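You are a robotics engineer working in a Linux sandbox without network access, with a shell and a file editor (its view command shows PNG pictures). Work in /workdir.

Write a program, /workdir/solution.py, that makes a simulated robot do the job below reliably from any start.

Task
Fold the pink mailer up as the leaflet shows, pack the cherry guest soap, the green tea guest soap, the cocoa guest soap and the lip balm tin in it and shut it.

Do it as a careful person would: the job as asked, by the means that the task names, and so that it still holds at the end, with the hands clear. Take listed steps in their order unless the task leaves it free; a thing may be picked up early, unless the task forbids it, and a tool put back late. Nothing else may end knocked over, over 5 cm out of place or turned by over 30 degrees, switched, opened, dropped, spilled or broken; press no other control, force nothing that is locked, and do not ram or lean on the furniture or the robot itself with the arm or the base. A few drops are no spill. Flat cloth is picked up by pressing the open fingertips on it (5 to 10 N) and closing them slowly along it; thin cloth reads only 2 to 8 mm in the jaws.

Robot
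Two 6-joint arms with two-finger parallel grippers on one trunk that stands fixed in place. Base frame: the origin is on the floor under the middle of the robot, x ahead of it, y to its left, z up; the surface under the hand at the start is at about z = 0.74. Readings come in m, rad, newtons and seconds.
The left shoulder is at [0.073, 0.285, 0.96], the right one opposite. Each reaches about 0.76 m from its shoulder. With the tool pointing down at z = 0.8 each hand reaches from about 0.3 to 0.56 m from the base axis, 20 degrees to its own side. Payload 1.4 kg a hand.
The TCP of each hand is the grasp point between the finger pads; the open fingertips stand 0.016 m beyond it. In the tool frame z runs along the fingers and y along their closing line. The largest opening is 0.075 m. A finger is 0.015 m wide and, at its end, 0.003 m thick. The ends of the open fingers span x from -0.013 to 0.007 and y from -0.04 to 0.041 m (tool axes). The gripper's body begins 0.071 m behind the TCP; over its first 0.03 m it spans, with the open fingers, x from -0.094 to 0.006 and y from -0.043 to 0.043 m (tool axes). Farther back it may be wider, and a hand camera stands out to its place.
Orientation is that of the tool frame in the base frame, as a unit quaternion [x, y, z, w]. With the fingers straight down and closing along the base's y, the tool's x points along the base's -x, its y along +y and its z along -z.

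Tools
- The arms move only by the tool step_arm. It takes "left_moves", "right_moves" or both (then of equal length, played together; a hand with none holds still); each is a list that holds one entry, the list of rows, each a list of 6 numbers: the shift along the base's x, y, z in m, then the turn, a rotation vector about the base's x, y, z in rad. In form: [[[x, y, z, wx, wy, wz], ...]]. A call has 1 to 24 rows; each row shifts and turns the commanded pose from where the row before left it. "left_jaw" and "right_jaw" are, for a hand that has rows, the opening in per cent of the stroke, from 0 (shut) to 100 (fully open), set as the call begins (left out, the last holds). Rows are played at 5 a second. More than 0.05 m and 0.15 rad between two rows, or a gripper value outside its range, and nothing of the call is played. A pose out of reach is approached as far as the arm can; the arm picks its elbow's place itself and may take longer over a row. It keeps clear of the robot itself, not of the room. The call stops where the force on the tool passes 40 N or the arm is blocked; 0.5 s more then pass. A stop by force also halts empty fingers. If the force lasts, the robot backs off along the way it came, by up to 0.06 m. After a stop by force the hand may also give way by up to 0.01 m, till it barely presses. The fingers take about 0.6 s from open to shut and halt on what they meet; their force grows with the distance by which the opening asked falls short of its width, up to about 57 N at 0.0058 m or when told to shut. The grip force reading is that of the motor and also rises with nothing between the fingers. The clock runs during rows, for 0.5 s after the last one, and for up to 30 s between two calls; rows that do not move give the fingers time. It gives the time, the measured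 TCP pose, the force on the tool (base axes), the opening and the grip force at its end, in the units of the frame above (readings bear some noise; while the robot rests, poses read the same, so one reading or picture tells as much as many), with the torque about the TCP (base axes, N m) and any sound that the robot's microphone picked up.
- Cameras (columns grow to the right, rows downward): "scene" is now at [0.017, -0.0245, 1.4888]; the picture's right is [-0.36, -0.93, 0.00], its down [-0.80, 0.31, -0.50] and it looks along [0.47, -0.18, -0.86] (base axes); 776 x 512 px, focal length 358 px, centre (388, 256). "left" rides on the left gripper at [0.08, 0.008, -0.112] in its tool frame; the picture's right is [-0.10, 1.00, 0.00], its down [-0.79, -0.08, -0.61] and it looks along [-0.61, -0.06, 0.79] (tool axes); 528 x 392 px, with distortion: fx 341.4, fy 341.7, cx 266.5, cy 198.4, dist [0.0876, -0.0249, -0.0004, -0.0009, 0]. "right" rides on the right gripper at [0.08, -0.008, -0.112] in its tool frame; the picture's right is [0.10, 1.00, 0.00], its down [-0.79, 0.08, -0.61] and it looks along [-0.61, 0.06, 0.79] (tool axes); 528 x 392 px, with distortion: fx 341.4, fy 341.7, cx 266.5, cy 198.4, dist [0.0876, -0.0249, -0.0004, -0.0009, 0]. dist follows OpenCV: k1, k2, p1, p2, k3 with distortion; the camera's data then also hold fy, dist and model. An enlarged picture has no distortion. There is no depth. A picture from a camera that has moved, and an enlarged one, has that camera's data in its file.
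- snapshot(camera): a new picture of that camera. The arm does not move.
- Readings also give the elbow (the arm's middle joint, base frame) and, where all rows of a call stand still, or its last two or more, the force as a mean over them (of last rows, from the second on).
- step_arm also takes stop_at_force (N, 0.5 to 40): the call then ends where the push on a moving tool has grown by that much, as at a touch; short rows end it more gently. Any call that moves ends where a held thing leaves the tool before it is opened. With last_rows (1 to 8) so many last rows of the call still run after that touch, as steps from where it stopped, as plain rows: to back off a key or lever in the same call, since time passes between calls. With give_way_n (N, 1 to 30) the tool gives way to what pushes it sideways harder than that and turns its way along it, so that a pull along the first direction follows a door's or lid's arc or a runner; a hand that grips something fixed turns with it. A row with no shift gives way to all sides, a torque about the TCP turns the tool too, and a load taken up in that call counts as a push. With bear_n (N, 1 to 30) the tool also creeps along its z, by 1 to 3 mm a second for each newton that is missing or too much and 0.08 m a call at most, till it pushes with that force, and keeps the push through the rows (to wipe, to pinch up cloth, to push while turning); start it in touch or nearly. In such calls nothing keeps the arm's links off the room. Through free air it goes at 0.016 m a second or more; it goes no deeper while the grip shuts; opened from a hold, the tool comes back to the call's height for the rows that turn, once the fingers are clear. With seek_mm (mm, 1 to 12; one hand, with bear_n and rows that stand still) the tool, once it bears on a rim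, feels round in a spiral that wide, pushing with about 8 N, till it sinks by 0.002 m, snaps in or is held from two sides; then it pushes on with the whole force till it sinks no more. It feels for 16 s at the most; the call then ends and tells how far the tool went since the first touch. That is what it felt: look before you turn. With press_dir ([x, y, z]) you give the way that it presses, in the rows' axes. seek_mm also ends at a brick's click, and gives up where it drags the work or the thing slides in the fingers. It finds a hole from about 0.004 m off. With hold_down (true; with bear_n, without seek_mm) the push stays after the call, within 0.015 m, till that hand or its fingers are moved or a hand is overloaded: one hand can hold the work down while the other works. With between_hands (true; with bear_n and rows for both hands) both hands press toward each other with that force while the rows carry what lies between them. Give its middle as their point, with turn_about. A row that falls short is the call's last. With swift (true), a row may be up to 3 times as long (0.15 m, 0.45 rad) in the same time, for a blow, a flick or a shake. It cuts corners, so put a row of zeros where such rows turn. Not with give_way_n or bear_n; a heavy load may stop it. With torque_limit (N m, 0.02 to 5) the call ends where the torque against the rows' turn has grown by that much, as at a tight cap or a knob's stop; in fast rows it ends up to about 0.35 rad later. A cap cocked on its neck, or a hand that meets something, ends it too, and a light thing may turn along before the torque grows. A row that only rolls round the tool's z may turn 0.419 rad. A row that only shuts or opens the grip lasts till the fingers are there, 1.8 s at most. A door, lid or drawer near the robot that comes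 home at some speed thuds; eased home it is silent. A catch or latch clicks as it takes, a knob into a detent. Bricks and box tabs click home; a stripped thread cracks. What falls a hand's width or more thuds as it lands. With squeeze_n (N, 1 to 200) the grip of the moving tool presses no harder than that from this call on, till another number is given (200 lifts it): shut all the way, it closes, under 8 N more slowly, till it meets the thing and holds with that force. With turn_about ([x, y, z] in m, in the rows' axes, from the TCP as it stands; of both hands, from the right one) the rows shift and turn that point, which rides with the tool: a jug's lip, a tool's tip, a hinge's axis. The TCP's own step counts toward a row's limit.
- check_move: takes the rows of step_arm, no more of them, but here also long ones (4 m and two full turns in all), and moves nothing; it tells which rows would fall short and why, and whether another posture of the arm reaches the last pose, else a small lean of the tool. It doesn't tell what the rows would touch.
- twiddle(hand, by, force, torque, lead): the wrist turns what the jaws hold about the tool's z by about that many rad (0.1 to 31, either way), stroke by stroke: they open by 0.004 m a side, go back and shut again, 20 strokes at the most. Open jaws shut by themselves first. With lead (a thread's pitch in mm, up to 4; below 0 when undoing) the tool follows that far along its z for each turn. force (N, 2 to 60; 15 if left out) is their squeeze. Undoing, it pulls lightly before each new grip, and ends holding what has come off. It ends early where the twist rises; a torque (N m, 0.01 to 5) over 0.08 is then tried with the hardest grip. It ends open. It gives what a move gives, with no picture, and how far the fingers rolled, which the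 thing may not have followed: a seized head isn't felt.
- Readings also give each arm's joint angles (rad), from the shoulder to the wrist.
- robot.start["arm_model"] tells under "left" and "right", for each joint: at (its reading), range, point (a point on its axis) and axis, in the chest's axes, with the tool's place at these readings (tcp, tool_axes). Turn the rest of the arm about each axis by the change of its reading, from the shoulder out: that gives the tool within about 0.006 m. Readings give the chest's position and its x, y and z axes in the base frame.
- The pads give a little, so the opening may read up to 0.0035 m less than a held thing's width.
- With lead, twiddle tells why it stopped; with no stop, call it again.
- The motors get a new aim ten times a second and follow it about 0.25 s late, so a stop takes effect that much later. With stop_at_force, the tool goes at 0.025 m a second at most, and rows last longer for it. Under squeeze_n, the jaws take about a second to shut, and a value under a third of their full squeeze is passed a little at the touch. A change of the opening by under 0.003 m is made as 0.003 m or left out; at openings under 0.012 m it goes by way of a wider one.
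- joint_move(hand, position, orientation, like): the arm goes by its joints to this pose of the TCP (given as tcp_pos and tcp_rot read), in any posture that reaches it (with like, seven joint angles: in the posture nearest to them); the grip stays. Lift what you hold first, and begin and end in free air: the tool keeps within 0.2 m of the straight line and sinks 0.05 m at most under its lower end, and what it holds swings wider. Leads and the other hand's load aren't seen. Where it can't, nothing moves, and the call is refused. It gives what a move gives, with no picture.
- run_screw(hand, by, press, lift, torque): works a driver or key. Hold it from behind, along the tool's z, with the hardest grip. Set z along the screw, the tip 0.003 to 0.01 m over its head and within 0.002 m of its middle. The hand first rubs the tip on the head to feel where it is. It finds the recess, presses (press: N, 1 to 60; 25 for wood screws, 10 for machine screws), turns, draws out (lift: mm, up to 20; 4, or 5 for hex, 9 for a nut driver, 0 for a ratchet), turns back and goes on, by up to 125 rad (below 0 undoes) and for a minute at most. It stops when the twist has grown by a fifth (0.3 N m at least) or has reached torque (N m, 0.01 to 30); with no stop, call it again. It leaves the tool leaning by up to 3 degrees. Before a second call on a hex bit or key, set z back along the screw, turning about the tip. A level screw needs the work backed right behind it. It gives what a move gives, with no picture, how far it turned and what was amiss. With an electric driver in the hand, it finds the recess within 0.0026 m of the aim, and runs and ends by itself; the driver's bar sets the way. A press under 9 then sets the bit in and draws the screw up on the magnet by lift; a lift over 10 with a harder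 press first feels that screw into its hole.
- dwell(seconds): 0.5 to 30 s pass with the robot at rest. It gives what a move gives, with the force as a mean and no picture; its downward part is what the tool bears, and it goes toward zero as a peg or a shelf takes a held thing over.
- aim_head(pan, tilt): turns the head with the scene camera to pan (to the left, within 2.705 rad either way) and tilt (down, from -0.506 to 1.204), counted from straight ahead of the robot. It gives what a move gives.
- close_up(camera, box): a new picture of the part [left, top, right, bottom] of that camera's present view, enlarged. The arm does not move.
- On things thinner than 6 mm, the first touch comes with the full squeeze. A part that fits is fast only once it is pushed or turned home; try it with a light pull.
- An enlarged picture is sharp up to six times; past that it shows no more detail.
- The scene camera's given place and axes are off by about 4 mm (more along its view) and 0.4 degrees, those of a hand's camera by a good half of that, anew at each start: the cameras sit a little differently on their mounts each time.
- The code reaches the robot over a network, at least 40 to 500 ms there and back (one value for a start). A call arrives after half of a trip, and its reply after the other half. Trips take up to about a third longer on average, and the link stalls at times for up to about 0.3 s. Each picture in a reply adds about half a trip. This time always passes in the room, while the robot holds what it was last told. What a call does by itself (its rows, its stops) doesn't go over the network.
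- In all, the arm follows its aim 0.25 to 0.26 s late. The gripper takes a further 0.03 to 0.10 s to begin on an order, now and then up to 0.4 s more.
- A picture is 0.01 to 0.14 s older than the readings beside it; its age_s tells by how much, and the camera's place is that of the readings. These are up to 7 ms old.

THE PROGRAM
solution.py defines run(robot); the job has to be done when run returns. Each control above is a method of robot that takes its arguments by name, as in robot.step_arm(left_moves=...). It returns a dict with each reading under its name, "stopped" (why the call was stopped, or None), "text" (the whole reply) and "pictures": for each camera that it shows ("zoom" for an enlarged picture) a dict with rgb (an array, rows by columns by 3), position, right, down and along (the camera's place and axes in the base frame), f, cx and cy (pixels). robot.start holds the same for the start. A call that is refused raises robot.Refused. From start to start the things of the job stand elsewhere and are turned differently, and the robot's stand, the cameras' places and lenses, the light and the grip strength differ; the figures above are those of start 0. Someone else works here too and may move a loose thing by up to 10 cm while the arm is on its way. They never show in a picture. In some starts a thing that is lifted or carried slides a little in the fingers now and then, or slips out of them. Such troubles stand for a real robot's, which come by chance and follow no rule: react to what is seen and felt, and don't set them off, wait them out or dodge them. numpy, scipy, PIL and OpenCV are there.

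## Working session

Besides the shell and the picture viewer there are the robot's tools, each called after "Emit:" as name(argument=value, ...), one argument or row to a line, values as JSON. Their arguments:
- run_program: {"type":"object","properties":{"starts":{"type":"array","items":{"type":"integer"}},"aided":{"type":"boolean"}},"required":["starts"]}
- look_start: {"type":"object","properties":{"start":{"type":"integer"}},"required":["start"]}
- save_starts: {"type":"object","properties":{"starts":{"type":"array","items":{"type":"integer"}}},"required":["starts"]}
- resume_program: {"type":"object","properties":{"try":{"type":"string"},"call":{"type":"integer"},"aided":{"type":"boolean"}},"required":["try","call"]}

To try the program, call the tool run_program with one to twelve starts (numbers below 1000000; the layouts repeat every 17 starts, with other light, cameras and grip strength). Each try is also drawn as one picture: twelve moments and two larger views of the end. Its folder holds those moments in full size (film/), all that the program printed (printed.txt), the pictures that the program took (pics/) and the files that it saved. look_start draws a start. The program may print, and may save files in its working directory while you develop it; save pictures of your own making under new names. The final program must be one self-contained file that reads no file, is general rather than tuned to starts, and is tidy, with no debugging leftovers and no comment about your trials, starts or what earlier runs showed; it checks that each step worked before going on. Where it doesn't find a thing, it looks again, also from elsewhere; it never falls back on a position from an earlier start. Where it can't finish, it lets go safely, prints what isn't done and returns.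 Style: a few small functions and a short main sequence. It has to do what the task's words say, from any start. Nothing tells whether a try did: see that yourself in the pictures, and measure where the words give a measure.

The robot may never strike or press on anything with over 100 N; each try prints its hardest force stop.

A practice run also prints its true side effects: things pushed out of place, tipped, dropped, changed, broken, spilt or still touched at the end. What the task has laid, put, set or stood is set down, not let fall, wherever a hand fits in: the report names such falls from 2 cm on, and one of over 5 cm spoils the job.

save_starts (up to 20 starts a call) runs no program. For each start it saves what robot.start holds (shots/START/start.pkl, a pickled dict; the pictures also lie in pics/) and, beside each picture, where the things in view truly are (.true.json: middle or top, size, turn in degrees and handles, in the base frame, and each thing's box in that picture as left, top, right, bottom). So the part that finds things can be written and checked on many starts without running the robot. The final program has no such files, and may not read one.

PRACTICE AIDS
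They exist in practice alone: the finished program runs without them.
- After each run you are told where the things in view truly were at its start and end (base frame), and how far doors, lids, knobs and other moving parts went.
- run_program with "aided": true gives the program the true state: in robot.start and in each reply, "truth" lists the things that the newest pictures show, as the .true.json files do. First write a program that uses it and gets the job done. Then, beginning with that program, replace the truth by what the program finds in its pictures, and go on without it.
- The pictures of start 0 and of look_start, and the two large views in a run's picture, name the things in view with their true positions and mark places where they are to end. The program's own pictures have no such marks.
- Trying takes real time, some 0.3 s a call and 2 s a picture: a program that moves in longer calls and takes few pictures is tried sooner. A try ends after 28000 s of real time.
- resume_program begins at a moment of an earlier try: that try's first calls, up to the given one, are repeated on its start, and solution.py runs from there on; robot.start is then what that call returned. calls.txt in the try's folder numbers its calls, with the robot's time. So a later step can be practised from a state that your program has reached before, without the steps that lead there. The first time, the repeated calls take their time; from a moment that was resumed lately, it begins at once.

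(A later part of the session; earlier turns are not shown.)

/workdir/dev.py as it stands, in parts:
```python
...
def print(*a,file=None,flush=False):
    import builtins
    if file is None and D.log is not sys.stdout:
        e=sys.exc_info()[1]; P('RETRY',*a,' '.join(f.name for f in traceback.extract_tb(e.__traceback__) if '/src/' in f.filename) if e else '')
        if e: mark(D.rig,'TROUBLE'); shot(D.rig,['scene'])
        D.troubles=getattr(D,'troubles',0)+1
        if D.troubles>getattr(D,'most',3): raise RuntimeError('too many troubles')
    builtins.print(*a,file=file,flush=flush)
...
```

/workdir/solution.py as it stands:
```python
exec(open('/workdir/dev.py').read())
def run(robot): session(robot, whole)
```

View /workdir/pics/m.png

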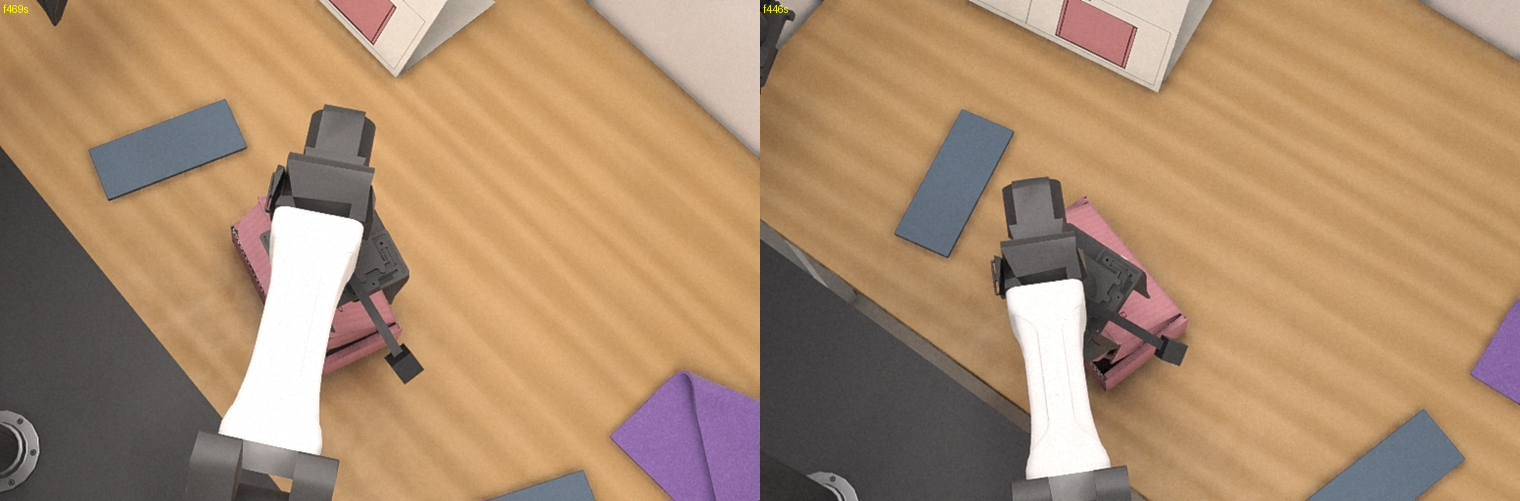

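```bash
cd /workdir; ls runs/118_*; tail -30 runs/118_*/printed.txt | cut -c1-260; ls pics | head -50; for s in 8 13; do awk '/=== .* take_stock/{p=1} p' runs/141_start$s/log.txt | grep ' L=\|T=\|w=' | grep shut_lid | cut -c1-110 | sed 's/close_box\///' | head -24; done
```

```text
calls.txt
film
film.png
log.txt
pics
printed.txt
solution.py
states.pkl
all0.png
all1.png
all2.png
m.png
m2.png
rect.png
488 shut_lid r[-5 4 115]P[-1 -0 2]w12.5/0 L=58
489 shut_lid r[-16 3 106]P[-1 -0 1]w15.6/0 L=66 M[356 -56 -15 0] cherr[398 -13 752 255 0] green[340 
490 shut_lid r[-23 2 102]P[-2 -0 -0]w24.3/0 L=71 T=90 M[353 -54 -15 0]
491 shut_lid r[-37 2 92]P[-1 0 -1]w29.3/0 L=77 T=84 M[341 -51 -15 0] cherr[384 -8 752 256 0] green[3
492 shut_lid r[-37 2 82]P[-1 0 -3]w38.8/0 L=82 T=74 M[339 -50 -14 0]
493 shut_lid r[-57 -0 92]P[-1 0 1]w60.0/0 L=78 M[322 -44 -14 0] cherr[366 -1 752 256 0] green[308 -3
494 shut_lid r[-60 -2 81]P[-1 -0 -6]w59.7/0 L=83
495 shut_lid r[-61 -2 78]P[0 -1 -15]w59.7/0 T=73
497 shut_lid/withdraw r[-61 2 138]P[-1 -0 5]w60.0/0 L=51
519 shut_lid r[-5 3 117]P[-1 -0 1]w12.9/0 L=57
520 shut_lid r[-17 1 112]P[-0 -0 0]w12.9/0 L=63
521 shut_lid r[-25 -0 104]P[-1 -0 -1]w24.7/0 L=71 M[320 -43 -14 0]
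522 shut_lid r[-37 1 92]P[-1 0 -1]w28.9/0 L=79
523 shut_lid r[-39 1 82]P[-0 0 -3]w38.4/0 L=84 M[318 -42 -14 0] cherr[362 0 752 256 0]
524 shut_lid r[-57 2 88]P[-1 -0 3]w59.7/1 L=69 T=76 M[308 -40 -14 0] cherr[354 2 752 256 0] green[29
525 shut_lid r[-63 1 76]P[-1 -0 -2]w59.7/1 L=77
526 shut_lid r[-64 1 65]P[-1 -0 -7]w59.7/0 L=84 T=70
527 shut_lid r[-65 1 62]P[-2 -0 -15]w59.7/0 L=86 T=59
528 shut_lid/withdraw r[-65 5 126]P[-1 -1 3]w59.7/0 L=53 T=74
550 shut_lid r[-6 3 118]P[-0 -0 1]w12.5/0 L=57
551 shut_lid r[-18 1 111]P[0 -0 -0]w15.6/0 L=65
552 shut_lid r[-26 -0 104]P[-0 -0 -2]w24.3/0 L=72
553 shut_lid r[-40 2 90]P[-0 0 -1]w29.3/0 L=80
554 shut_lid r[-39 1 81]P[-0 0 -3]w39.1/0 L=84 T=71 M[306 -39 -14 0]
465 shut_lid r[-7 6 116]P[-1 -0 2]w13.0/0 L=58
466 shut_lid r[-17 5 107]P[-1 -0 1]w13.0/0 L=66
467 shut_lid r[-26 3 102]P[-2 -0 -0]w25.0/0 L=73 T=89 M[364 -83 -16 0]
468 shut_lid r[-37 4 93]P[-2 -0 -0]w28.8/0 L=79 T=82
469 shut_lid r[-38 4 83]P[-1 -0 -2]w38.6/0 F=91 L=84 T=71 M[362 -83 -16 0] cocoa[376 -144 752 255 0]
470 shut_lid r[-61 2 93]P[-0 -0 1]w59.5/0 L=66 T=76 M[350 -80 -18 0] cherr[397 -40 752 71 0] green[3
471 shut_lid r[-66 0 78]P[-0 -0 -3]w59.5/0 L=77
472 shut_lid r[-68 0 66]P[-0 0 -7]w59.5/0 L=85 T=68
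473 shut_lid r[-68 1 64]P[-1 -0 -15]w59.7/0 T=58
474 shut_lid/withdraw r[-68 5 125]P[-1 -1 5]w59.5/0 L=52 T=73
496 shut_lid r[-4 4 116]P[-2 -0 4]w12.6/0 L=57
497 shut_lid r[-15 1 112]P[-1 -0 1]w15.5/0 L=63
498 shut_lid r[-23 2 104]P[-3 -0 1]w24.5/0 L=72
499 shut_lid r[-39 3 91]P[-1 0 -1]w29.4/0 L=80
500 shut_lid r[-39 3 82]P[-1 -0 -2]w39.2/0 L=84 T=71
501 shut_lid r[-58 1 92]P[-1 -0 1]w60.3/1 L=68 T=75 M[343 -76 -17 0] cherr[391 -37 752 71 0] green[3
502 shut_lid r[-64 0 76]P[-1 -0 -1]w60.3/0 L=79
503 shut_lid r[-66 0 66]P[-0 -0 -7]w60.3/0 L=85 T=68
504 shut_lid r[-66 0 64]P[-2 -0 -15]w60.5/1 T=58
505 shut_lid/withdraw r[-65 5 127]P[-1 -1 4]w60.3/0 L=53 T=73
527 shut_lid r[-4 4 116]P[-2 -0 4]w13.1/0 L=57
528 shut_lid r[-16 2 112]P[-1 -0 1]w13.1/0 L=64
529 shut_lid r[-24 1 103]P[-2 0 0]w24.2/0 L=72
530 shut_lid r[-39 3 91]P[-1 0 -0]w29.0/0 L=80 M[341 -76 -17 0]
```

```bash
cd /workdir; tail -22 runs/118_*/log.txt | cut -c1-260; tail -32 runs/118_*/solution.py | cut -c1-200; python3 - <<'EOF'
import cv2,pickle,glob,numpy as np
f=sorted(glob.glob('/workdir/runs/*/pics/*'))
import os
print([x for x in glob.glob('/workdir/old/*')][:40])
EOF
```

```text
324 L22 t163 r[ 18.4   0.7 161.6] P[  2.6  -0.  -10.4] w13.5/3 T=142.4 LID=21.6 B=90.8
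325 look  
      13 [ 53.4 181.9 157.9  27.8 200. ]
326 L35 t163 r[ -8.3  -0.9 128.5] P[ 2.5 -0.3 -6.7] w13.7/5 T=154.7 LID=44.2 lw=87.8 rw=87.8 B=91.2 M([0.409, -0.035, 0.741], -89.0, 0)
      15 [ 59.2 147.8 137.1  23.5 196.3]
327 L48 t160 r[-17.7  -2.2 110.1] P[ 1.   0.1 -3. ] w13.8/5 LID=57.5 lw=88.2 rw=88.2 M([0.413, -0.035, 0.741], -88.0, 0)
328 look  
      25 [ 61.9 134.7 121.7  31.2 194.7]
329 L58 t140 r[-22.2  -0.8 106. ] P[-1.7  0.  -2.3] w25.3/4 T=133.7 M([0.413, -0.035, 0.741], -89.0, 0)
      29 [ 58.  134.3 115.2  38.  193. ]
330 L66 t125 r[-33.4  -1.6  96.9] P[-1.3  0.1 -3. ] w27.6/4 T=124.5 LID=63.6 M([0.409, -0.036, 0.741], -89.0, 0)
      39 [ 49.4 143.5 104.2  28.1 193.9]
331 L75 t112 r[-42.3  -1.9  80. ] P[-0.5 -0.1 -2.7] w40.0/0 T=101.1 LID=74.2 lw=88.7 rw=88.7
332 look  
333 open r[-55.1   1.   93.9] P[-0.9  0.1 -0.8] w60.0/0 T=103.1 LID=67.5 M([0.408, -0.035, 0.741], -89.0, 0)
334 press3 r[-60.    1.8  80.7] P[-0.7  0.  -4.9] w60.0/0 T=100.4 LID=75.6
335 press6 r[-63.4   1.5  61.5] P[-0.9 -0.1 -6. ] w60.0/1 T=92.1 LID=87.5
336 press14 r[-65.    0.9  55.2] P[ -2.2  -0.1 -12.3] w60.1/1 T=88.8 LID=90.9
337 look  
338  r[-65.1   0.9  55.2] P[ -2.2  -0.1 -12.3] w60.1/1 
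339 leave r[-66.4  -3.2 116.1] P[-0.8  0.7  4.4] w59.8/0 
340 look  
exec(open('/workdir/dev.py').read())
def run(robot):
    g=Dev(robot,14,('116_start14',318)); sync(g); o='right'; az=-90; arm=g.arms[o]
    way=[(0,52,22,40,10,0),(0,90,20,38,8,2),(5,120,20,38,0,2),(14,145,20,36,0,3),(22,163,22,34,0,4),(35,163,33,34,0,5),(48,160,42,34,0,4),(58,140,38,32,0,3),(66,125,30,26,0,3),(75,112,20,22,0,3)]
    for i,(L,t,p,b,gp,F) in enumerate(way):
        q,w,m=vq(g,o,L,t,p,az,b,0,gp,[-F*.3*(L>5),0,-F]); print('     ',round(w),m,file=g.log)
        if i==0: w=42; g.travel(o,arm.solve(arm.tip(q)@pose([0,0,-22])),jaw=w)
        g.go(o,q,jaw=w,tag=f'L{L} t{t}',step=12,rest=1)
        if i in (4,6,9): g.look((0,0,110),170)
    s=SIDE[o]; R=ori(s,az,8,0); pt=R.T@np.array([cs(8),0,sn(8)])*30
    g.go(o,g.q(o,np.array([-30,0,95])-R@pt,R),jaw=60,tag='open',step=12)
    for z,F in ((80,3),(66,6),(66,14)): g.go(o,arm.leaning(g.q(o,np.array([-36,0,z])-R@pt,R),[0,0,-F],pt),tag=f'press{F}',step=10,rest=1)
    g.look((0,0,70),150); g.go(o,rest=15); leave(g,o,70); g.look((0,0,70),150)
['/workdir/old/src', '/workdir/old/v2', '/workdir/old/dev.py', '/workdir/old/v3', '/workdir/old/exp']
```

```bash
cd /workdir; ls runs | head -12; ls runs/00*/pics 2>/dev/null | head -40
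```

```text
002_start1
003_start1
004_start14
005_start1
005_start14
006_start14
007_start14
008_start14
009_start14
010_start14
011_start14
012_start14
runs/002_start1/pics:
000_left.json
000_left.png
000_right.json
000_right.png
000_scene.json
000_scene.png

runs/003_start1/pics:
000_left.json
000_left.png
000_right.json
000_right.png
000_scene.json
000_scene.png
001_zoom.json
001_zoom.png
002_zoom.json
002_zoom.png
003_zoom.json
003_zoom.png
004_zoom.json
004_zoom.png
005_zoom.json
005_zoom.png
006_zoom.json
006_zoom.png
007_zoom.json
007_zoom.png
008_zoom.json
008_zoom.png
009_zoom.json
009_zoom.png
010_zoom.json
010_zoom.png
011_zoom.json
011_zoom.png
012_zoom.json
012_zoom.png
014_scene.json
```

```bash
cd /workdir; ls -d runs/11[5-9]*; tail -22 runs/117_*/log.txt | cut -c1-200; grep -n 'way=' runs/117_*/solution.py | cut -c1-300; head -12 runs/118_*/log.txt | cut -c1-200;  awk '/=== .* take_front_wall/{p=1} /=== .* take_stock/{p=0} p' runs/141_start10/log.txt | grep -v 'STOPPED' | sed 's/stand_walls\///;s/hold_front\///' | cut -c1-150
```

```text
runs/115_start14
runs/116_start14
runs/117_start14
runs/118_start14
runs/119_start0
runs/119_start1
runs/119_start12
runs/119_start4
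(np.float64(286.8969235293387), 'right', 90, 0)
      29 [-68.  219.7 377.9 226.5 299.7]
320  r[ 65.8  22.7 276.5] P[0. 0. 0.] w46.9/0  M([0.407, -0.034, 0.741], -90.0, 0) [right hand out of reach, approached as far as the arm can: row 4 (row 4: joint 4 at its end (1 is at the shoulder); 
4:    way=[(0,20,0,48,12,0),(1,55,0,42,12,0),(1,90,0,38,8,2),(1,120,0,38,0,2),(1,145,0,36,0,2),(1,163,0,34,0,2),(25,163,22,34,0,5),(48,160,42,34,0,4),(58,140,38,32,0,3),(66,125,30,26,0,3),(75,112,20,22,0,3)]
      45 [ 16.  269.9 243.1  93.3 206.9]
319  r[ 47.2  -3.3 246.2] P[-1.5  0.2  1.9] w42.0/0  M([0.407, -0.034, 0.741], -90.0, 0)
320 L0 t52 r[ 53.9   0.2 232.3] P[ 0.8 -0.1 -2.3] w42.0/0 T=50.1
      50 [ 19.3 261.5 219.4  76.7 209.6]
321 L0 t90 r[ 48.9   1.1 206.8] P[ 1.2 -0.1 -5.1] w49.9/0 T=69.6 LID=5.4 B=89.8
      39 [ 26.  246.6 196.9  58.6 211.2]
322 L5 t120 r[ 40.8   0.9 179.2] P[ 0.5 -0.  -3.7] w38.9/0 T=110 LID=7.1
      26 [ 30.5 235.9 181.2  40.2 211.7]
323 L14 t145 r[ 33.4   1.9 171.1] P[ 1.3  0.  -8.7] w26.0/0 T=122.5 LID=11.3 B=90.2
      13 [ 35.6 222.2 174.3  31.  208.2]
324 L22 t163 r[ 18.4   0.7 161.6] P[  2.6  -0.  -10.4] w13.5/3 T=142.4 LID=21.6 B=90.8
325 look  
=== 50 take_front_wall left t=65 real=88
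   choose r take_front_wall/pin_back_wall 0.8 30>-100 [29 273 31 25 29]
54 track  319/0.70 moved [-0 0 0] err [-0.3  0.   0. ]  
55 pin_back_wall/touch_down r[100 -14 17]P[0 -0 -1] 
56 pin_back_wall/touch_down r[97 -11 6]P[0 -0 -4] 
57 take_front_wall/pin_back_wall r[95 -11 4]P[-0 0 -13] 
60 track  250/0.77 moved [0 -0 -0] err [-0.1 -0.2 -0. ]  
61 take_front_wall/butt l[-109 61 14]P[0 0 1] 
62 take_front_wall/butt l[-108 61 5]P[1 0 -4] 
63 take_front_wall/butt l[-88 60 7]P[6 0 -2] 
64 take_front_wall l[-91 58 32]P[3 0 1] B=4 M[472 -100 -24 4]
65 take_front_wall l[-68 53 85]P[-1 0 6] F=6 B=21 M[476 -101 -24 22]
66 take_front_wall l[-36 40 123]P[2 -1 -1]w24.8/0 B=45 M[489 -107 -24 45]
67 take_front_wall l[-40 39 120]P[3 -1 -1]w2.2/54 F=4 B=47 M[491 -108 -24 48]
=== 67 break_back_crease left t=94 real=137
68 break_back_crease l[7 40 149]P[-0 1 2]w2.2/54 F=2 B=67 M[508 -116 -24 68]
69 break_back_crease/withdraw r[102 24 59]P[0 -0 -0] F=5 B=57 L=5 M[518 -122 -24 63]
71 break_back_crease l[-59 38 76]P[-3 -0 -1]w2.2/54 F=23 B=29 M[491 -107 -23 25]
72 break_back_crease l[-84 41 22]P[-3 1 -2]w2.2/54 F=48 M[476 -98 -23 0]
=== 72 raise_back_wall right t=105 real=169
=== 72 hold_box left t=105 real=169
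   place r [469 -97 -23] -> [469 -67 -35] 0.8 [15 219 45 99] [30 118 41 99] rim 38
73 hold_box/shift l[-84 78 23]P[-5 3 2]w2.2/54 F=46 M[470 -79 -36 0]
74 hold_box/press_down l[-84 34 20]P[-6 2 -3]w2.2/54 
   LAG 0.17
77 track  401/0.72 moved [-1 -9 -1] err [-0.3 -0.1  0.2] B28(28) 
   sweep r 80>-80 80>-100 70>-100 70>-120 60>-120 50>-120 40>-140 50>-140 50>-140 70>-120 [12 166 30 5 99]
78 arrive/travel r[179 159 94]P[-0 -0 1] L=-0
   LAG 0.17
80 track  334/0.79 moved [0 -0 -0] err [-0.2 -0.5  0. ]  
81 raise_back_wall l[-86 52 79]P[-4 1 3]w2.2/54 F=24 lo=6 lt=5 M[473 -76 -36 21]
82 raise_back_wall r[190 77 84]P[-2 1 -1] 
83 raise_back_wall l[-89 45 22]P[4 -2 -8]w2.2/54 F=45 B=40 rw=3 lo=1 lt=1 M[475 -71 -35 0]
=== 83 raise_front_wall left t=118 real=211
84 raise_back_wall/raise_front_wall l[-63 45 32]P[-1 -0 -4]w2.2/54 F=90 L=2 M[478 -76 -36 0]
85 raise_back_wall/raise_front_wall l[-61 44 33]P[1 -1 -6]w2.2/55 
86 raise_back_wall/press_down l[-62 45 31]P[0 -1 -13]w2.2/54 
88 track  399/0.85 moved [8 3 1] err [-0.1 -0.  -0.2] B43(41) 
89 raise_back_wall r[158 92 60]P[-1 -1 -1] B=42
90 raise_back_wall r[126 85 98]P[-4 2 2] F=94 B=52 rw=1 M[478 -75 -36 4]
91 raise_back_wall r[91 78 101]P[-2 -1 -0] F=103 B=56 M[477 -74 -36 13]
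92 raise_back_wall r[54 72 92]P[-2 -0 -0] F=122 B=44 M[469 -69 -36 32]
93 raise_back_wall r[35 77 86]P[-7 -5 -6] F=114 B=34 M[468 -62 -34 44]
94 raise_back_wall r[-2 65 48]P[-2 -1 -0] ro=2 F=99 B=30 M[467 -56 -34 49]
95 raise_back_wall r[-2 65 48]P[-2 -1 -0] 
96 raise_back_wall r[100 98 103]P[1 1 2] F=72 rw=-1 L=-1 M[482 -66 -34 23]
97 view_from/travel r[151 81 160]P[1 1 2] F=74 B=34 rw=2 M[492 -57 -31 25]
98 view_from/travel r[128 143 204]P[-0 2 1] F=50 B=22 M[495 -61 -32 0]
99 view_from/travel r[3 67 244]P[0 1 0] ro=0
101 track  223/0.53 359/0.74 moved [17 15 4] err [-0.2 -0.2 -0. ] B21(22) 
RETRY Trouble: the back wall does not stay up. attempt fold_box stand_walls raise_back_wall require
=== 101 TROUBLE t=144 real=290
104 clear_hands/press_down l[-86 40 23]P[0 0 -8]w2.2/54 
```

```bash
cd /workdir && wc -l src/*.py && cat src/a_math.py src/c_card.py
```

```text
  102 src/a_math.py
  134 src/b_arm.py
   60 src/c_card.py
  156 src/d_eye.py
  278 src/e_rig.py
  172 src/f_sight.py
  165 src/g_moves.py
  144 src/h_walls.py
  165 src/i_sides.py
  131 src/j_goods.py
   99 src/k_lid.py
  109 src/z_main.py
 1715 total
import re
from collections import namedtuple

import cv2
import numpy as np
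from scipy.optimize import least_squares
from scipy.spatial.transform import Rotation

X, Y, Z = np.eye(3)
ZERO = np.zeros(3)
SIDE = {"left": 1, "right": -1}
OTHER = {"left": "right", "right": "left"}
TABLE = 740.0


def spin(v):
    return cv2.Rodrigues(np.asarray(v, float))[0]


def rot(axis, degrees):
    return spin(np.asarray(axis, float) / np.linalg.norm(axis) * np.radians(degrees))


def turns(axis, angle):
    """Rotation matrices about a coordinate axis, for an array of angles in rad."""
    R = np.zeros(np.shape(angle) + (3, 3))
    i, j = (axis + 1) % 3, (axis + 2) % 3
    R[..., axis, axis] = 1
    R[..., i, i] = R[..., j, j] = np.cos(angle)
    R[..., j, i] = np.sin(angle)
    R[..., i, j] = -R[..., j, i]
    return R


def pose(p, R=np.eye(3)):
    T = np.zeros(np.broadcast_shapes(np.shape(p)[:-1], np.shape(R)[:-2]) + (4, 4))
    T[..., :3, :3], T[..., :3, 3], T[..., 3, 3] = R, p, 1
    return T


def inv(T):
    return pose(-T[:3, :3].T @ T[:3, 3], T[:3, :3].T)


def apply(T, p):
    shift = T[..., None, :3, 3] if T.ndim > 2 else T[:3, 3]
    return np.asarray(p, float) @ np.swapaxes(T[..., :3, :3], -1, -2) + shift


def about(point, R):
    """The turn R about a point."""
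    return pose(point - R @ np.asarray(point, float), R)


def gap(A, B):
    """The shift and the rotation vector that lead from one pose to another."""
    return np.r_[B[:3, 3] - A[:3, 3], Rotation.from_matrix(B[:3, :3] @ A[:3, :3].T).as_rotvec()]


def norm(v):
    return np.linalg.norm(v, axis=-1)


def unit(v):
    return v / np.maximum(norm(v), 1e-9)[..., None]


def nudge(x):
    """The pose for a shift and a rotation vector."""
    return pose(x[:3], spin(x[3:6]))


def slide(x, y, degrees):
    """Poses for shifts along the table and turns about the vertical."""
    return pose(np.stack(np.broadcast_arrays(x, y, 0.0), -1), turns(2, np.radians(degrees)))


def grid(*axes):
    return np.stack(np.meshgrid(*axes, indexing="ij"), -1).reshape(-1, len(axes))


def between(A, B, count):
    """So many poses on the straight way from A, the last of them B."""
    d = gap(A, B)
    return np.array([pose(A[:3, 3] + f * d[:3], spin(f * d[3:]) @ A[:3, :3]) for f in np.linspace(0, 1, count + 1)[1:]])


def azimuth(v):
    return np.degrees(np.arctan2(v[..., 1], v[..., 0]))


def ramp(x, low, high):
    return np.clip((x - low) / (high - low), 0, 1)


class Trouble(Exception):
    pass


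def require(condition, complaint):
    if not condition:
        raise Trouble(complaint)


# The mailer as a flat drawing: x toward the lid, y to the left, from the middle of its floor.
# A panel is given by its parent, a point on its crease, the axis about which it folds up, and its outline.
CARD = 3.0
EAR = [(67.3, 100), (67.3, 156.8), (70.5, 160), (109.8, 160), (122.7, 137), (125.5, 100)]
PANELS = {
    "base": (None, None, None, [(-64, -103.2), (-64, 103.2), (64, 103.2), (64, -103.2)]),
    "front": ("base", (-64, 0), Y, [(-64, -101.3), (-127, -101.3), (-127, -10.3), (-121.5, -9), (-118, -5.5), (-116.5, 0),
                                    (-118, 5.5), (-121.5, 9), (-127, 10.3), (-127, 101.3), (-64, 101.3)]),
    "back": ("base", (64, 0), -Y, [(64, -101.3), (64, 101.3), (127.3, 101.3), (127.3, -101.3)]),
    "lid": ("back", (127.3, 0), -Y, [(127.3, -93.7), (127.3, 93.7), (252, 93.7), (252, -93.7)]),
    "tuck": ("lid", (251, 0), -Y, [(251, -88.3), (251, 88.3), (288, 88.3), (296, 86.7), (303, 82), (307.8, 75), (309.5, 67),
                                   (309.5, -67), (307.8, -75), (303, -82), (296, -86.7), (288, -88.3)]),
}
for _h, _s in SIDE.items():
    for _name, _parent, _v, _shape in (
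            ("front_ear", "front", 99.8, [(-u, v) for u, v in EAR]),
            ("back_ear", "back", 99.8, EAR),
            ("outer", "base", 103.2, [(-64.2, 103.2), (-65.3, 110), (-65.3, 167.6), (65.3, 167.6), (65.3, 110), (64.2, 103.2)]),
            ("top", _h + "_outer", 166.4, [(-61.3, 166.4), (-61.2, 173.1), (61.2, 173.1), (61.3, 166.4)]),
            ("inner", _h + "_top", 173.1, [(-61.2, 173.1), (-58.2, 234.5), (58.2, 234.5), (61.2, 173.1)]),
            ("wing", "lid", 91.4, [(129.8, 91.4), (131, 102), (135.5, 111), (143, 120), (153, 129), (166, 138), (182, 147),
                                   (226.2, 147), (246, 91.4)])):
        PANELS[f"{_h}_{_name}"] = (_parent, (0, _s * _v), _s * X, [(u, _s * v) for u, v in _shape])


def frames(M, angles):
    """Where each panel's part of the flat drawing lies, with the creases at these angles and the floor at M;
    but for a lift of the floor, a swing about its back crease and a roll about a side crease."""
    lift, swing, roll = (angles.get(name, 0.0) for name in ("lift", "swing", "roll"))
    M = M @ pose(lift * Z) @ about([64, 0, CARD / 2], rot(Y, swing)) @ about([0, -103 * np.sign(roll), 0], rot(X, roll))
    out = {}
    for name, (parent, at, axis, _) in PANELS.items():
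        out[name] = out[parent] @ about([*at, CARD / 2], rot(axis, angles.get(name, 0.0))) if parent else M
    return out


def hull(outline, tolerance):
    return cv2.approxPolyDP(cv2.convexHull(np.float32(outline), clockwise=False), tolerance, True)[:, 0].astype(float)


def prism(outline, low, high, tolerance=2.0):
    """The bounding planes (rows of normal and offset) of a convex prism: at least eight sides, then its two faces."""
    corners = hull(outline, tolerance)
    d = np.roll(corners, -1, 0) - corners
    n = np.c_[d[:, 1], -d[:, 0]] / norm(d)[:, None]
    sides = np.c_[n, np.zeros(len(n)), -(n @ np.array(outline).T).max(1)]
    return np.r_[sides[np.arange(max(len(n), 8)) % len(n)], [[0, 0, -1, low], [0, 0, 1, -high]]]


PRISMS = {name: prism(panel[3], 0, CARD) for name, panel in PANELS.items()}


def solid_gap(centres, radii, planes):
    """The least distance between the spheres and the prisms."""
    planes = np.float32(planes).transpose(1, 0, 2)
    d = planes[..., :3] @ np.float32(centres).reshape(-1, 3).T + planes[..., 3:]
    d = np.hypot(np.maximum(d[:8].max(0), 0), np.maximum(d[8:].max(0), 0)).min(0)
    return (d.reshape(centres.shape[:-1]) - radii).min(-1)
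```

```bash
cd /workdir && cat src/e_rig.py
```

```text
class Ground:
    """What is known of the table: its front edge, and how far each cell is from anything on it and from anything tall."""
    CELLS = grid(np.arange(0, 1100, 10), np.arange(-900, 800, 10), [TABLE]).reshape(110, 170, 3)

    def __init__(self):
        self.seen, self.bare = np.zeros((2, 2, 110, 170))
        self.edge, self.distances = 0.0, np.full((2, 110, 170), 200.0)

    def add(self, view, M):
        """Takes in a view with the flat mailer at M: a place is empty if bare table shows behind it."""
        table = np.maximum(view.wood, cv2.dilate(view.cover(M, {}), np.ones((11, 11))))
        for k, height in enumerate((0, 100)):
            points = apply(inv(view.C), self.CELLS + height * Z)
            clear = (view.sample(view.clear, points) > 0.99) & (points[..., 2] > 100)
            self.seen[k] += clear
            self.bare[k] += clear & (view.sample(table, points) > 0.7)

    def settle(self):
        empty = self.bare > 0.15 * self.seen
        row = np.argmax(empty[0, :, 50:120].mean(1) > 0.5)
        taken = np.uint8([~empty[0], ~empty[0] & ~empty[1] & (self.seen[1] > 0)])
        taken[0, :row + 2] = taken[1, :row + 20] = 0
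        taken = [cv2.morphologyEx(layer, cv2.MORPH_OPEN, np.ones((size, size))) for layer, size in zip(taken, (3, 5))]
        self.edge, self.distances = 10.0 * row, 10 * np.array([cv2.distanceTransform(1 - t, cv2.DIST_L2, 5) for t in taken]) - 5

    def gap(self, points):
        """How far these points are from the things that stand about."""
        cells = np.clip(np.int32((points[..., :2] - self.CELLS[0, 0, :2]) / 10 + 0.5), 0, [109, 169])
        low, tall = np.maximum(self.distances[:, cells[..., 0], cells[..., 1]], 0)
        return np.minimum(np.hypot(low, np.maximum(points[..., 2] - TABLE - 26, 0)),
                          np.hypot(tall, np.maximum(points[..., 2] - TABLE - 330, 0)))


class Rig:
    """The robot with what it knows: the mailer's place M, its creases' angles, the table and the scene camera's place."""

    def __init__(self, robot):
        self.robot, self.reply = robot, robot.start
        self.hands = {name: Hand(self, name) for name in SIDE}
        self.M, self.angles, self.ground, self.goods = pose([400, 0, TABLE]), {}, Ground(), {}
        self.scene = camera_pose(robot.start["pictures"]["scene"])
        self.random, self.heard, self.packed = np.random.default_rng(0), "", []

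    def send(self, aims, **options):
        """One call that leads each given hand through its list of joint angles, a row for each."""
        for hand, path in aims.items():
            poses = chain(hand.name, np.array([hand.aim, *path]))[6] @ TCP
            options[hand.name + "_moves"] = [[(gap(A, B) / [1000, 1000, 1000, 1, 1, 1]).tolist() for A, B in zip(poses, poses[1:])]]
        try:
            self.reply = self.robot.step_arm(**options)
        except self.robot.Refused as refusal:
            raise Trouble(f"a move was refused: {refusal}")
        self.heard += self.reply.get("heard") or ""
        stopped = self.reply["stopped"] or next((name for name in self.reply if "out of reach" in name), None)
        for hand in self.hands.values():
            hand.read(self.reply)
            hand.aim = hand.q if stopped else aims.get(hand, [hand.aim])[-1]
        return stopped

    def play(self, paths, step=30.0, turn=0.12, rest=0, patience=3, **options):
        """Leads each given hand through its joint angles in rows of at most step and turn. It goes on after a stop that only
        tells of something leaving the fingers, and more lightly after a block: the steps check for themselves what they did."""
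        rows = {hand: hand.rows(path, step, turn) for hand, path in paths.items()}
        count = max(map(len, rows.values())) + rest
        rows = {hand: np.array((r + r[-1:] * count)[:count]) for hand, r in rows.items()}
        for i in range(0, count, 24):
            left = {hand: np.array([hand.aim]) for hand in self.hands.values()}
            stopped = self.send({hand: r[i:i + 24] for hand, r in rows.items()}, **options)
            if stopped:
                row = re.search(r"row (\d+).*(left the tool|blocked)", stopped)
                require(row and patience, stopped)
                left.update({hand: r[min(i + int(row[1]), count) - 1:] for hand, r in rows.items()})
                eased = {hand: r - 0.15 * (r[0] - hand.q) * (row[2] == "blocked" and f"({hand.name}" in stopped) for hand, r in left.items()}
                return self.play(eased, step, turn, 0, patience - 1, **options)


# A key is a pose of a hand in the mailer's frame, with how it pushes there, its opening, and the creases' angles then.
Key = namedtuple("Key", "T force point torque jaw state")


def key(p, R, force=ZERO, point=ZERO, torque=ZERO, jaw=0, **state):
    """The key that puts a point of the hand at p."""
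    return Key(pose(p - R @ np.asarray(point, float), R), np.asarray(force, float), point, torque, jaw, state)


def backed(k, back=0, up=0):
    return k._replace(T=pose(up * Z) @ k.T @ pose(-back * Z), force=ZERO, torque=ZERO)


def tool(yaw, lean=0, toward=0):
    """Fingers down, turned by yaw, then leaned to point toward that azimuth."""
    return rot(rot(Z, toward) @ -Y, lean) @ rot(Z, yaw) @ DOWN


def tilt(yaw, pitch, lean=0):
    """Fingers down, turned by yaw, pitched to point toward the lid, then leaned to point away from the hand's own side."""
    return rot(X, -lean) @ rot(Y, -pitch) @ tool(yaw)


ANY_WAY = np.array([tool(yaw, lean, toward) for lean in range(0, 91, 10) for toward in range(0, 360 if lean else 1, 20)
                    for yaw in range(0, 360, 15)])
AMPLE, LEAST = np.array([14, 25, 16, 10, 22.0]), np.array([6, 15, 22, 18, 12.0])
WEIGHTS = np.array([4, 4, 3, 2, 2, 1])


def worry(room):
    """A cost for rows of the slack to the joints' ends and the gaps to shelf, laid table, mailer and other arm."""
    short = np.maximum(1 - room / AMPLE, 0)
    return (8 * short ** 2 + 2 * short + 0.3 * np.maximum(1 - room / (2.5 * AMPLE), 0)).sum(-1)


class Hand(Arm):
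    """An arm at work. Its keys and the names of side panels are told as for the left hand, and mirrored for the right."""

    def __init__(self, rig, name):
        super().__init__(name, rig.reply)
        self.rig, self.mirror = rig, np.diag([1.0, SIDE[name], 1, 1])
        self.held = self.grip = self.bearing = self.fetched = None
        self.idle = self.locked = False

    @property
    def mate(self):
        return self.rig.hands[OTHER[self.name]]

    @property
    def radii(self):
        return np.where(AT_TIP, 30, RADII) if self.fetched else RADII

    def own(self, name):
        return f"{self.name}_{name}" if "left_" + name in PANELS else name

    def angles(self, state):
        own = {self.own(name): angle * (SIDE[self.name] if name == "roll" else 1) for name, angle in state.items()}
        return {**self.rig.angles, **own}

    def expect(self, **state):
        self.rig.angles = self.angles(state)

    def angle(self, name):
        return self.rig.angles.get(self.own(name), 0.0)

    def panel(self, name, **state):
        return self.mirror @ frames(np.eye(4), self.angles(state))[self.own(name)] @ self.mirror

    def local(self, T):
        return self.mirror @ inv(self.rig.M) @ T @ self.mirror

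    def place(self):
        return self.local(self.tip())

    def posture(self, T, M=None):
        return self.solve((self.rig.M if M is None else M) @ self.mirror @ T @ self.mirror)

    def command(self, k, M=None):
        S = self.mirror[:3, :3]
        W = (self.rig.M if M is None else M)[:3, :3] @ S
        return self.leaning(self.posture(k.T, M), W @ k.force, S @ k.point, W @ k.torque * SIDE[self.name])

    def room(self, q, opening, state=None, skip=(), mates=None, touching=True, aim=None):
        """For joint angles: the slack to the joints' ends (degrees) and the gaps to shelf, laid table, mailer and other arm.
        The mailer counts if a state is given; the other arm as it stands, unless its postures and openings are given.
        The robot keeps its own margin to itself, and goes by the commands for that."""
        read, true = spheres(self.name, q if aim is None else aim, opening), self.balls(q, opening)
        use = ~AT_TIP if touching else RADII > 0
        balls, radii, mate = true[..., use, :], self.radii[use], self.mate
        gaps = [np.degrees(np.minimum(q - LOW, HIGH - q).min(-1)), np.minimum(shelf_gap(read), shelf_gap(true) + 5),
                (balls[..., 2] - radii).min(-1) - TABLE, *np.full((2, *q.shape[:-1]), 99.0)]
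        if "ground" not in skip:
            gaps[2] = np.minimum(gaps[2], (self.rig.ground.gap(balls) - radii).min(-1))
        if state is not None:
            parts, skip = frames(self.rig.M, self.angles(state)), [self.own(name) for name in skip]
            gaps[3] = solid_gap(balls, radii, [PRISMS[n] @ inv(T) for n, T in parts.items() if n not in skip])
        for other, width in [(mate.q, mate.opening)] if mates is None else mates:
            gaps[4] = np.minimum(gaps[4], arm_gap(true, mate.balls(other, width)) - 8)
            gaps[4] = np.minimum(gaps[4], arm_gap(read, spheres(mate.name, mate.aim if mates is None else other, width)) - 28)
        return np.stack(gaps, -1)

    def choose(self, keys, cost=0, **options):
        """Of keys that each hold the same number of poses, those poses that leave most room; with their number and cost."""
        postures, commands = np.array([self.posture(k.T) for k in keys]), np.array([self.command(k) for k in keys])
        slack = np.minimum(np.minimum(postures, commands) - LOW, HIGH - np.maximum(postures, commands)).min((0, 2))
        cost = cost + 200 * np.maximum(abs(commands - postures).max((0, 2)) - 0.125, 0) + 100 * np.maximum(0.1 - slack, 0)
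        some = np.flatnonzero(slack >= min(slack.max(), 0.05))
        rooms = [self.room(q[some], k.jaw, k.state, aim=aim[some], **options) for q, aim, k in zip(postures, commands, keys)]
        cost = cost[some] + worry(np.min(rooms, 0))
        best = some[cost.argmin()]
        return [k._replace(T=k.T[best]) for k in keys], best, cost.min()

    def rows(self, path, step, turn):
        rows = []
        require((abs(np.clip(path, LOW, HIGH) - path) < [0.1, 0.1, 1.2, 0.1, 0.1, 0.1]).all(), f"the {self.name} hand does not reach there")
        path = np.clip(path, LOW, HIGH)
        for a, b in zip([self.aim, *path], path):
            fine = chain(self.name, np.linspace(a, b, 7))[6] @ TCP
            d = np.array([gap(A, B) for A, B in zip(fine, fine[1:])])
            rows += list(np.linspace(a, b, int(6 * max(norm(d[:, :3]).max() / step, norm(d[:, 3:]).max() / turn)) + 2)[1:])
        return rows

    def claim(self, path):
        """Sends the other hand aside if it stands idle in the way."""
        self.idle = False
        if self.mate.idle and self.room(np.array([self.aim, *path]), self.opening)[:, 4].min() < LEAST[4]:
            self.mate.park()

    def go(self, *path, jaw=None, along={}, **options):
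        self.claim(path)
        if jaw is not None:
            options[self.name + "_jaw"] = float(np.clip(jaw / 0.75, 0, 100))
        self.rig.play({self: path or [self.aim], **along}, **options)

    def do(self, *keys, keep=0, **options):
        """Goes through the keys, keeping so much of how far it now trails; the other hand, if it bears down, leans against it."""
        mate, along = self.mate, {}
        if mate.bearing is not None:
            along[mate] = [mate.leaning(mate.bearing, (self.rig.M @ self.mirror)[:3, :2] @ keys[-1].force[:2] * -0.45)]
        keys = [keys[0], *(b._replace(T=T) for a, b in zip(keys, keys[1:])
                           for T in between(a.T, b.T, int(norm(gap(a.T, b.T)[3:]) / 0.3) + 1))]
        self.go(*[self.command(k) + keep * (self.aim - self.q) for k in keys], along=along, **options)

    def bear(self, k, **options):
        """Holds the mailer down with this key from now on."""
        self.go(self.command(k), **options)
        self.bearing = self.aim

    def route(self, goal, opening):
        """A clear way through joint space, by growing a tree from either end and then cutting corners."""
        start, random, k = self.aim, self.rig.random, 0
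        ends = self.room(np.array([start, goal]), opening, {}, touching=False)

        def clear(a, b):
            q, need = np.linspace(a, b, int(norm((b - a) * WEIGHTS) / 0.1) + 2), LEAST * (1 if k < 400 else 0.5)
            for end, at in zip(ends, (start, goal)):
                need = np.minimum(need, end - 2 + 12 * norm((q - at) * WEIGHTS)[:, None])
            return (self.room(q, opening, {}, touching=False) >= need).all()

        trees, way = [[[start]], [[goal]]], [start, goal] if clear(start, goal) else None
        for k in range(1000):
            if way:
                break
            mine, theirs = trees[k % 2], trees[1 - k % 2]
            to = np.clip(start + random.random() * (goal - start) + random.normal(0, 0.2 + k % 400 / 600, 6), LOW, HIGH)
            branch = min(mine, key=lambda b: norm((b[-1] - to) * WEIGHTS))
            to = branch[-1] + (to - branch[-1]) * min(1, random.uniform(0.3, 1.5) / norm((to - branch[-1]) * WEIGHTS))
            if clear(branch[-1], to):
                mine.append(branch + [to])
                near = min(theirs, key=lambda b: norm((b[-1] - to) * WEIGHTS))
                if clear(to, near[-1]):
                    way = (mine[-1] + near[::-1])[::1 - 2 * (k % 2)]
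        require(way, f"the {self.name} hand finds no clear way")
        short = [0]
        while short[-1] < len(way) - 1:
            i = short[-1]
            short.append(next(j for j in range(len(way) - 1, i, -1) if j == i + 1 or clear(way[i], way[j])))
        return [way[i] for i in short[1:]]

    def travel(self, goal, jaw=None):
        """Goes through free air; briskly, unless it carries something."""
        pace = dict(step=75, turn=0.27, swift=True, rest=1) if not self.fetched else {}
        self.claim([goal])
        for q in self.route(goal, max(jaw or 0, self.opening)):
            self.go(q, jaw=jaw, **pace)

    def park(self):
        poses = pose(grid([240, 300], [350, 410], [930, 990]) * [1, SIDE[self.name], 1], tool(20 * SIDE[self.name]))
        q = self.solve(poses)
        self.travel(q[(worry(self.room(q, 75, {}, touching=False)) + 0.1 * norm(q - self.q)).argmin()])

    def withdraw(self, back=0, up=0, jaw=None):
        """Stops pushing, opens the fingers if told to, and draws back along them and upward."""
        self.held = self.bearing = None
        if jaw is not None:
            self.go(self.q)
            self.go(jaw=jaw, rest=1, squeeze_n=200)
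        T = pose(up * Z) @ self.tip() @ pose(-back * Z)
        q = self.solve(pose(np.outer([0, 0.02, 0.05, 0.1], shoulder(self.name) - T[:3, 3])) @ T)
        self.go(self.q, np.clip(q[np.argmax(q[:, 2] > LOW[2] + 0.1)], LOW, HIGH))
```

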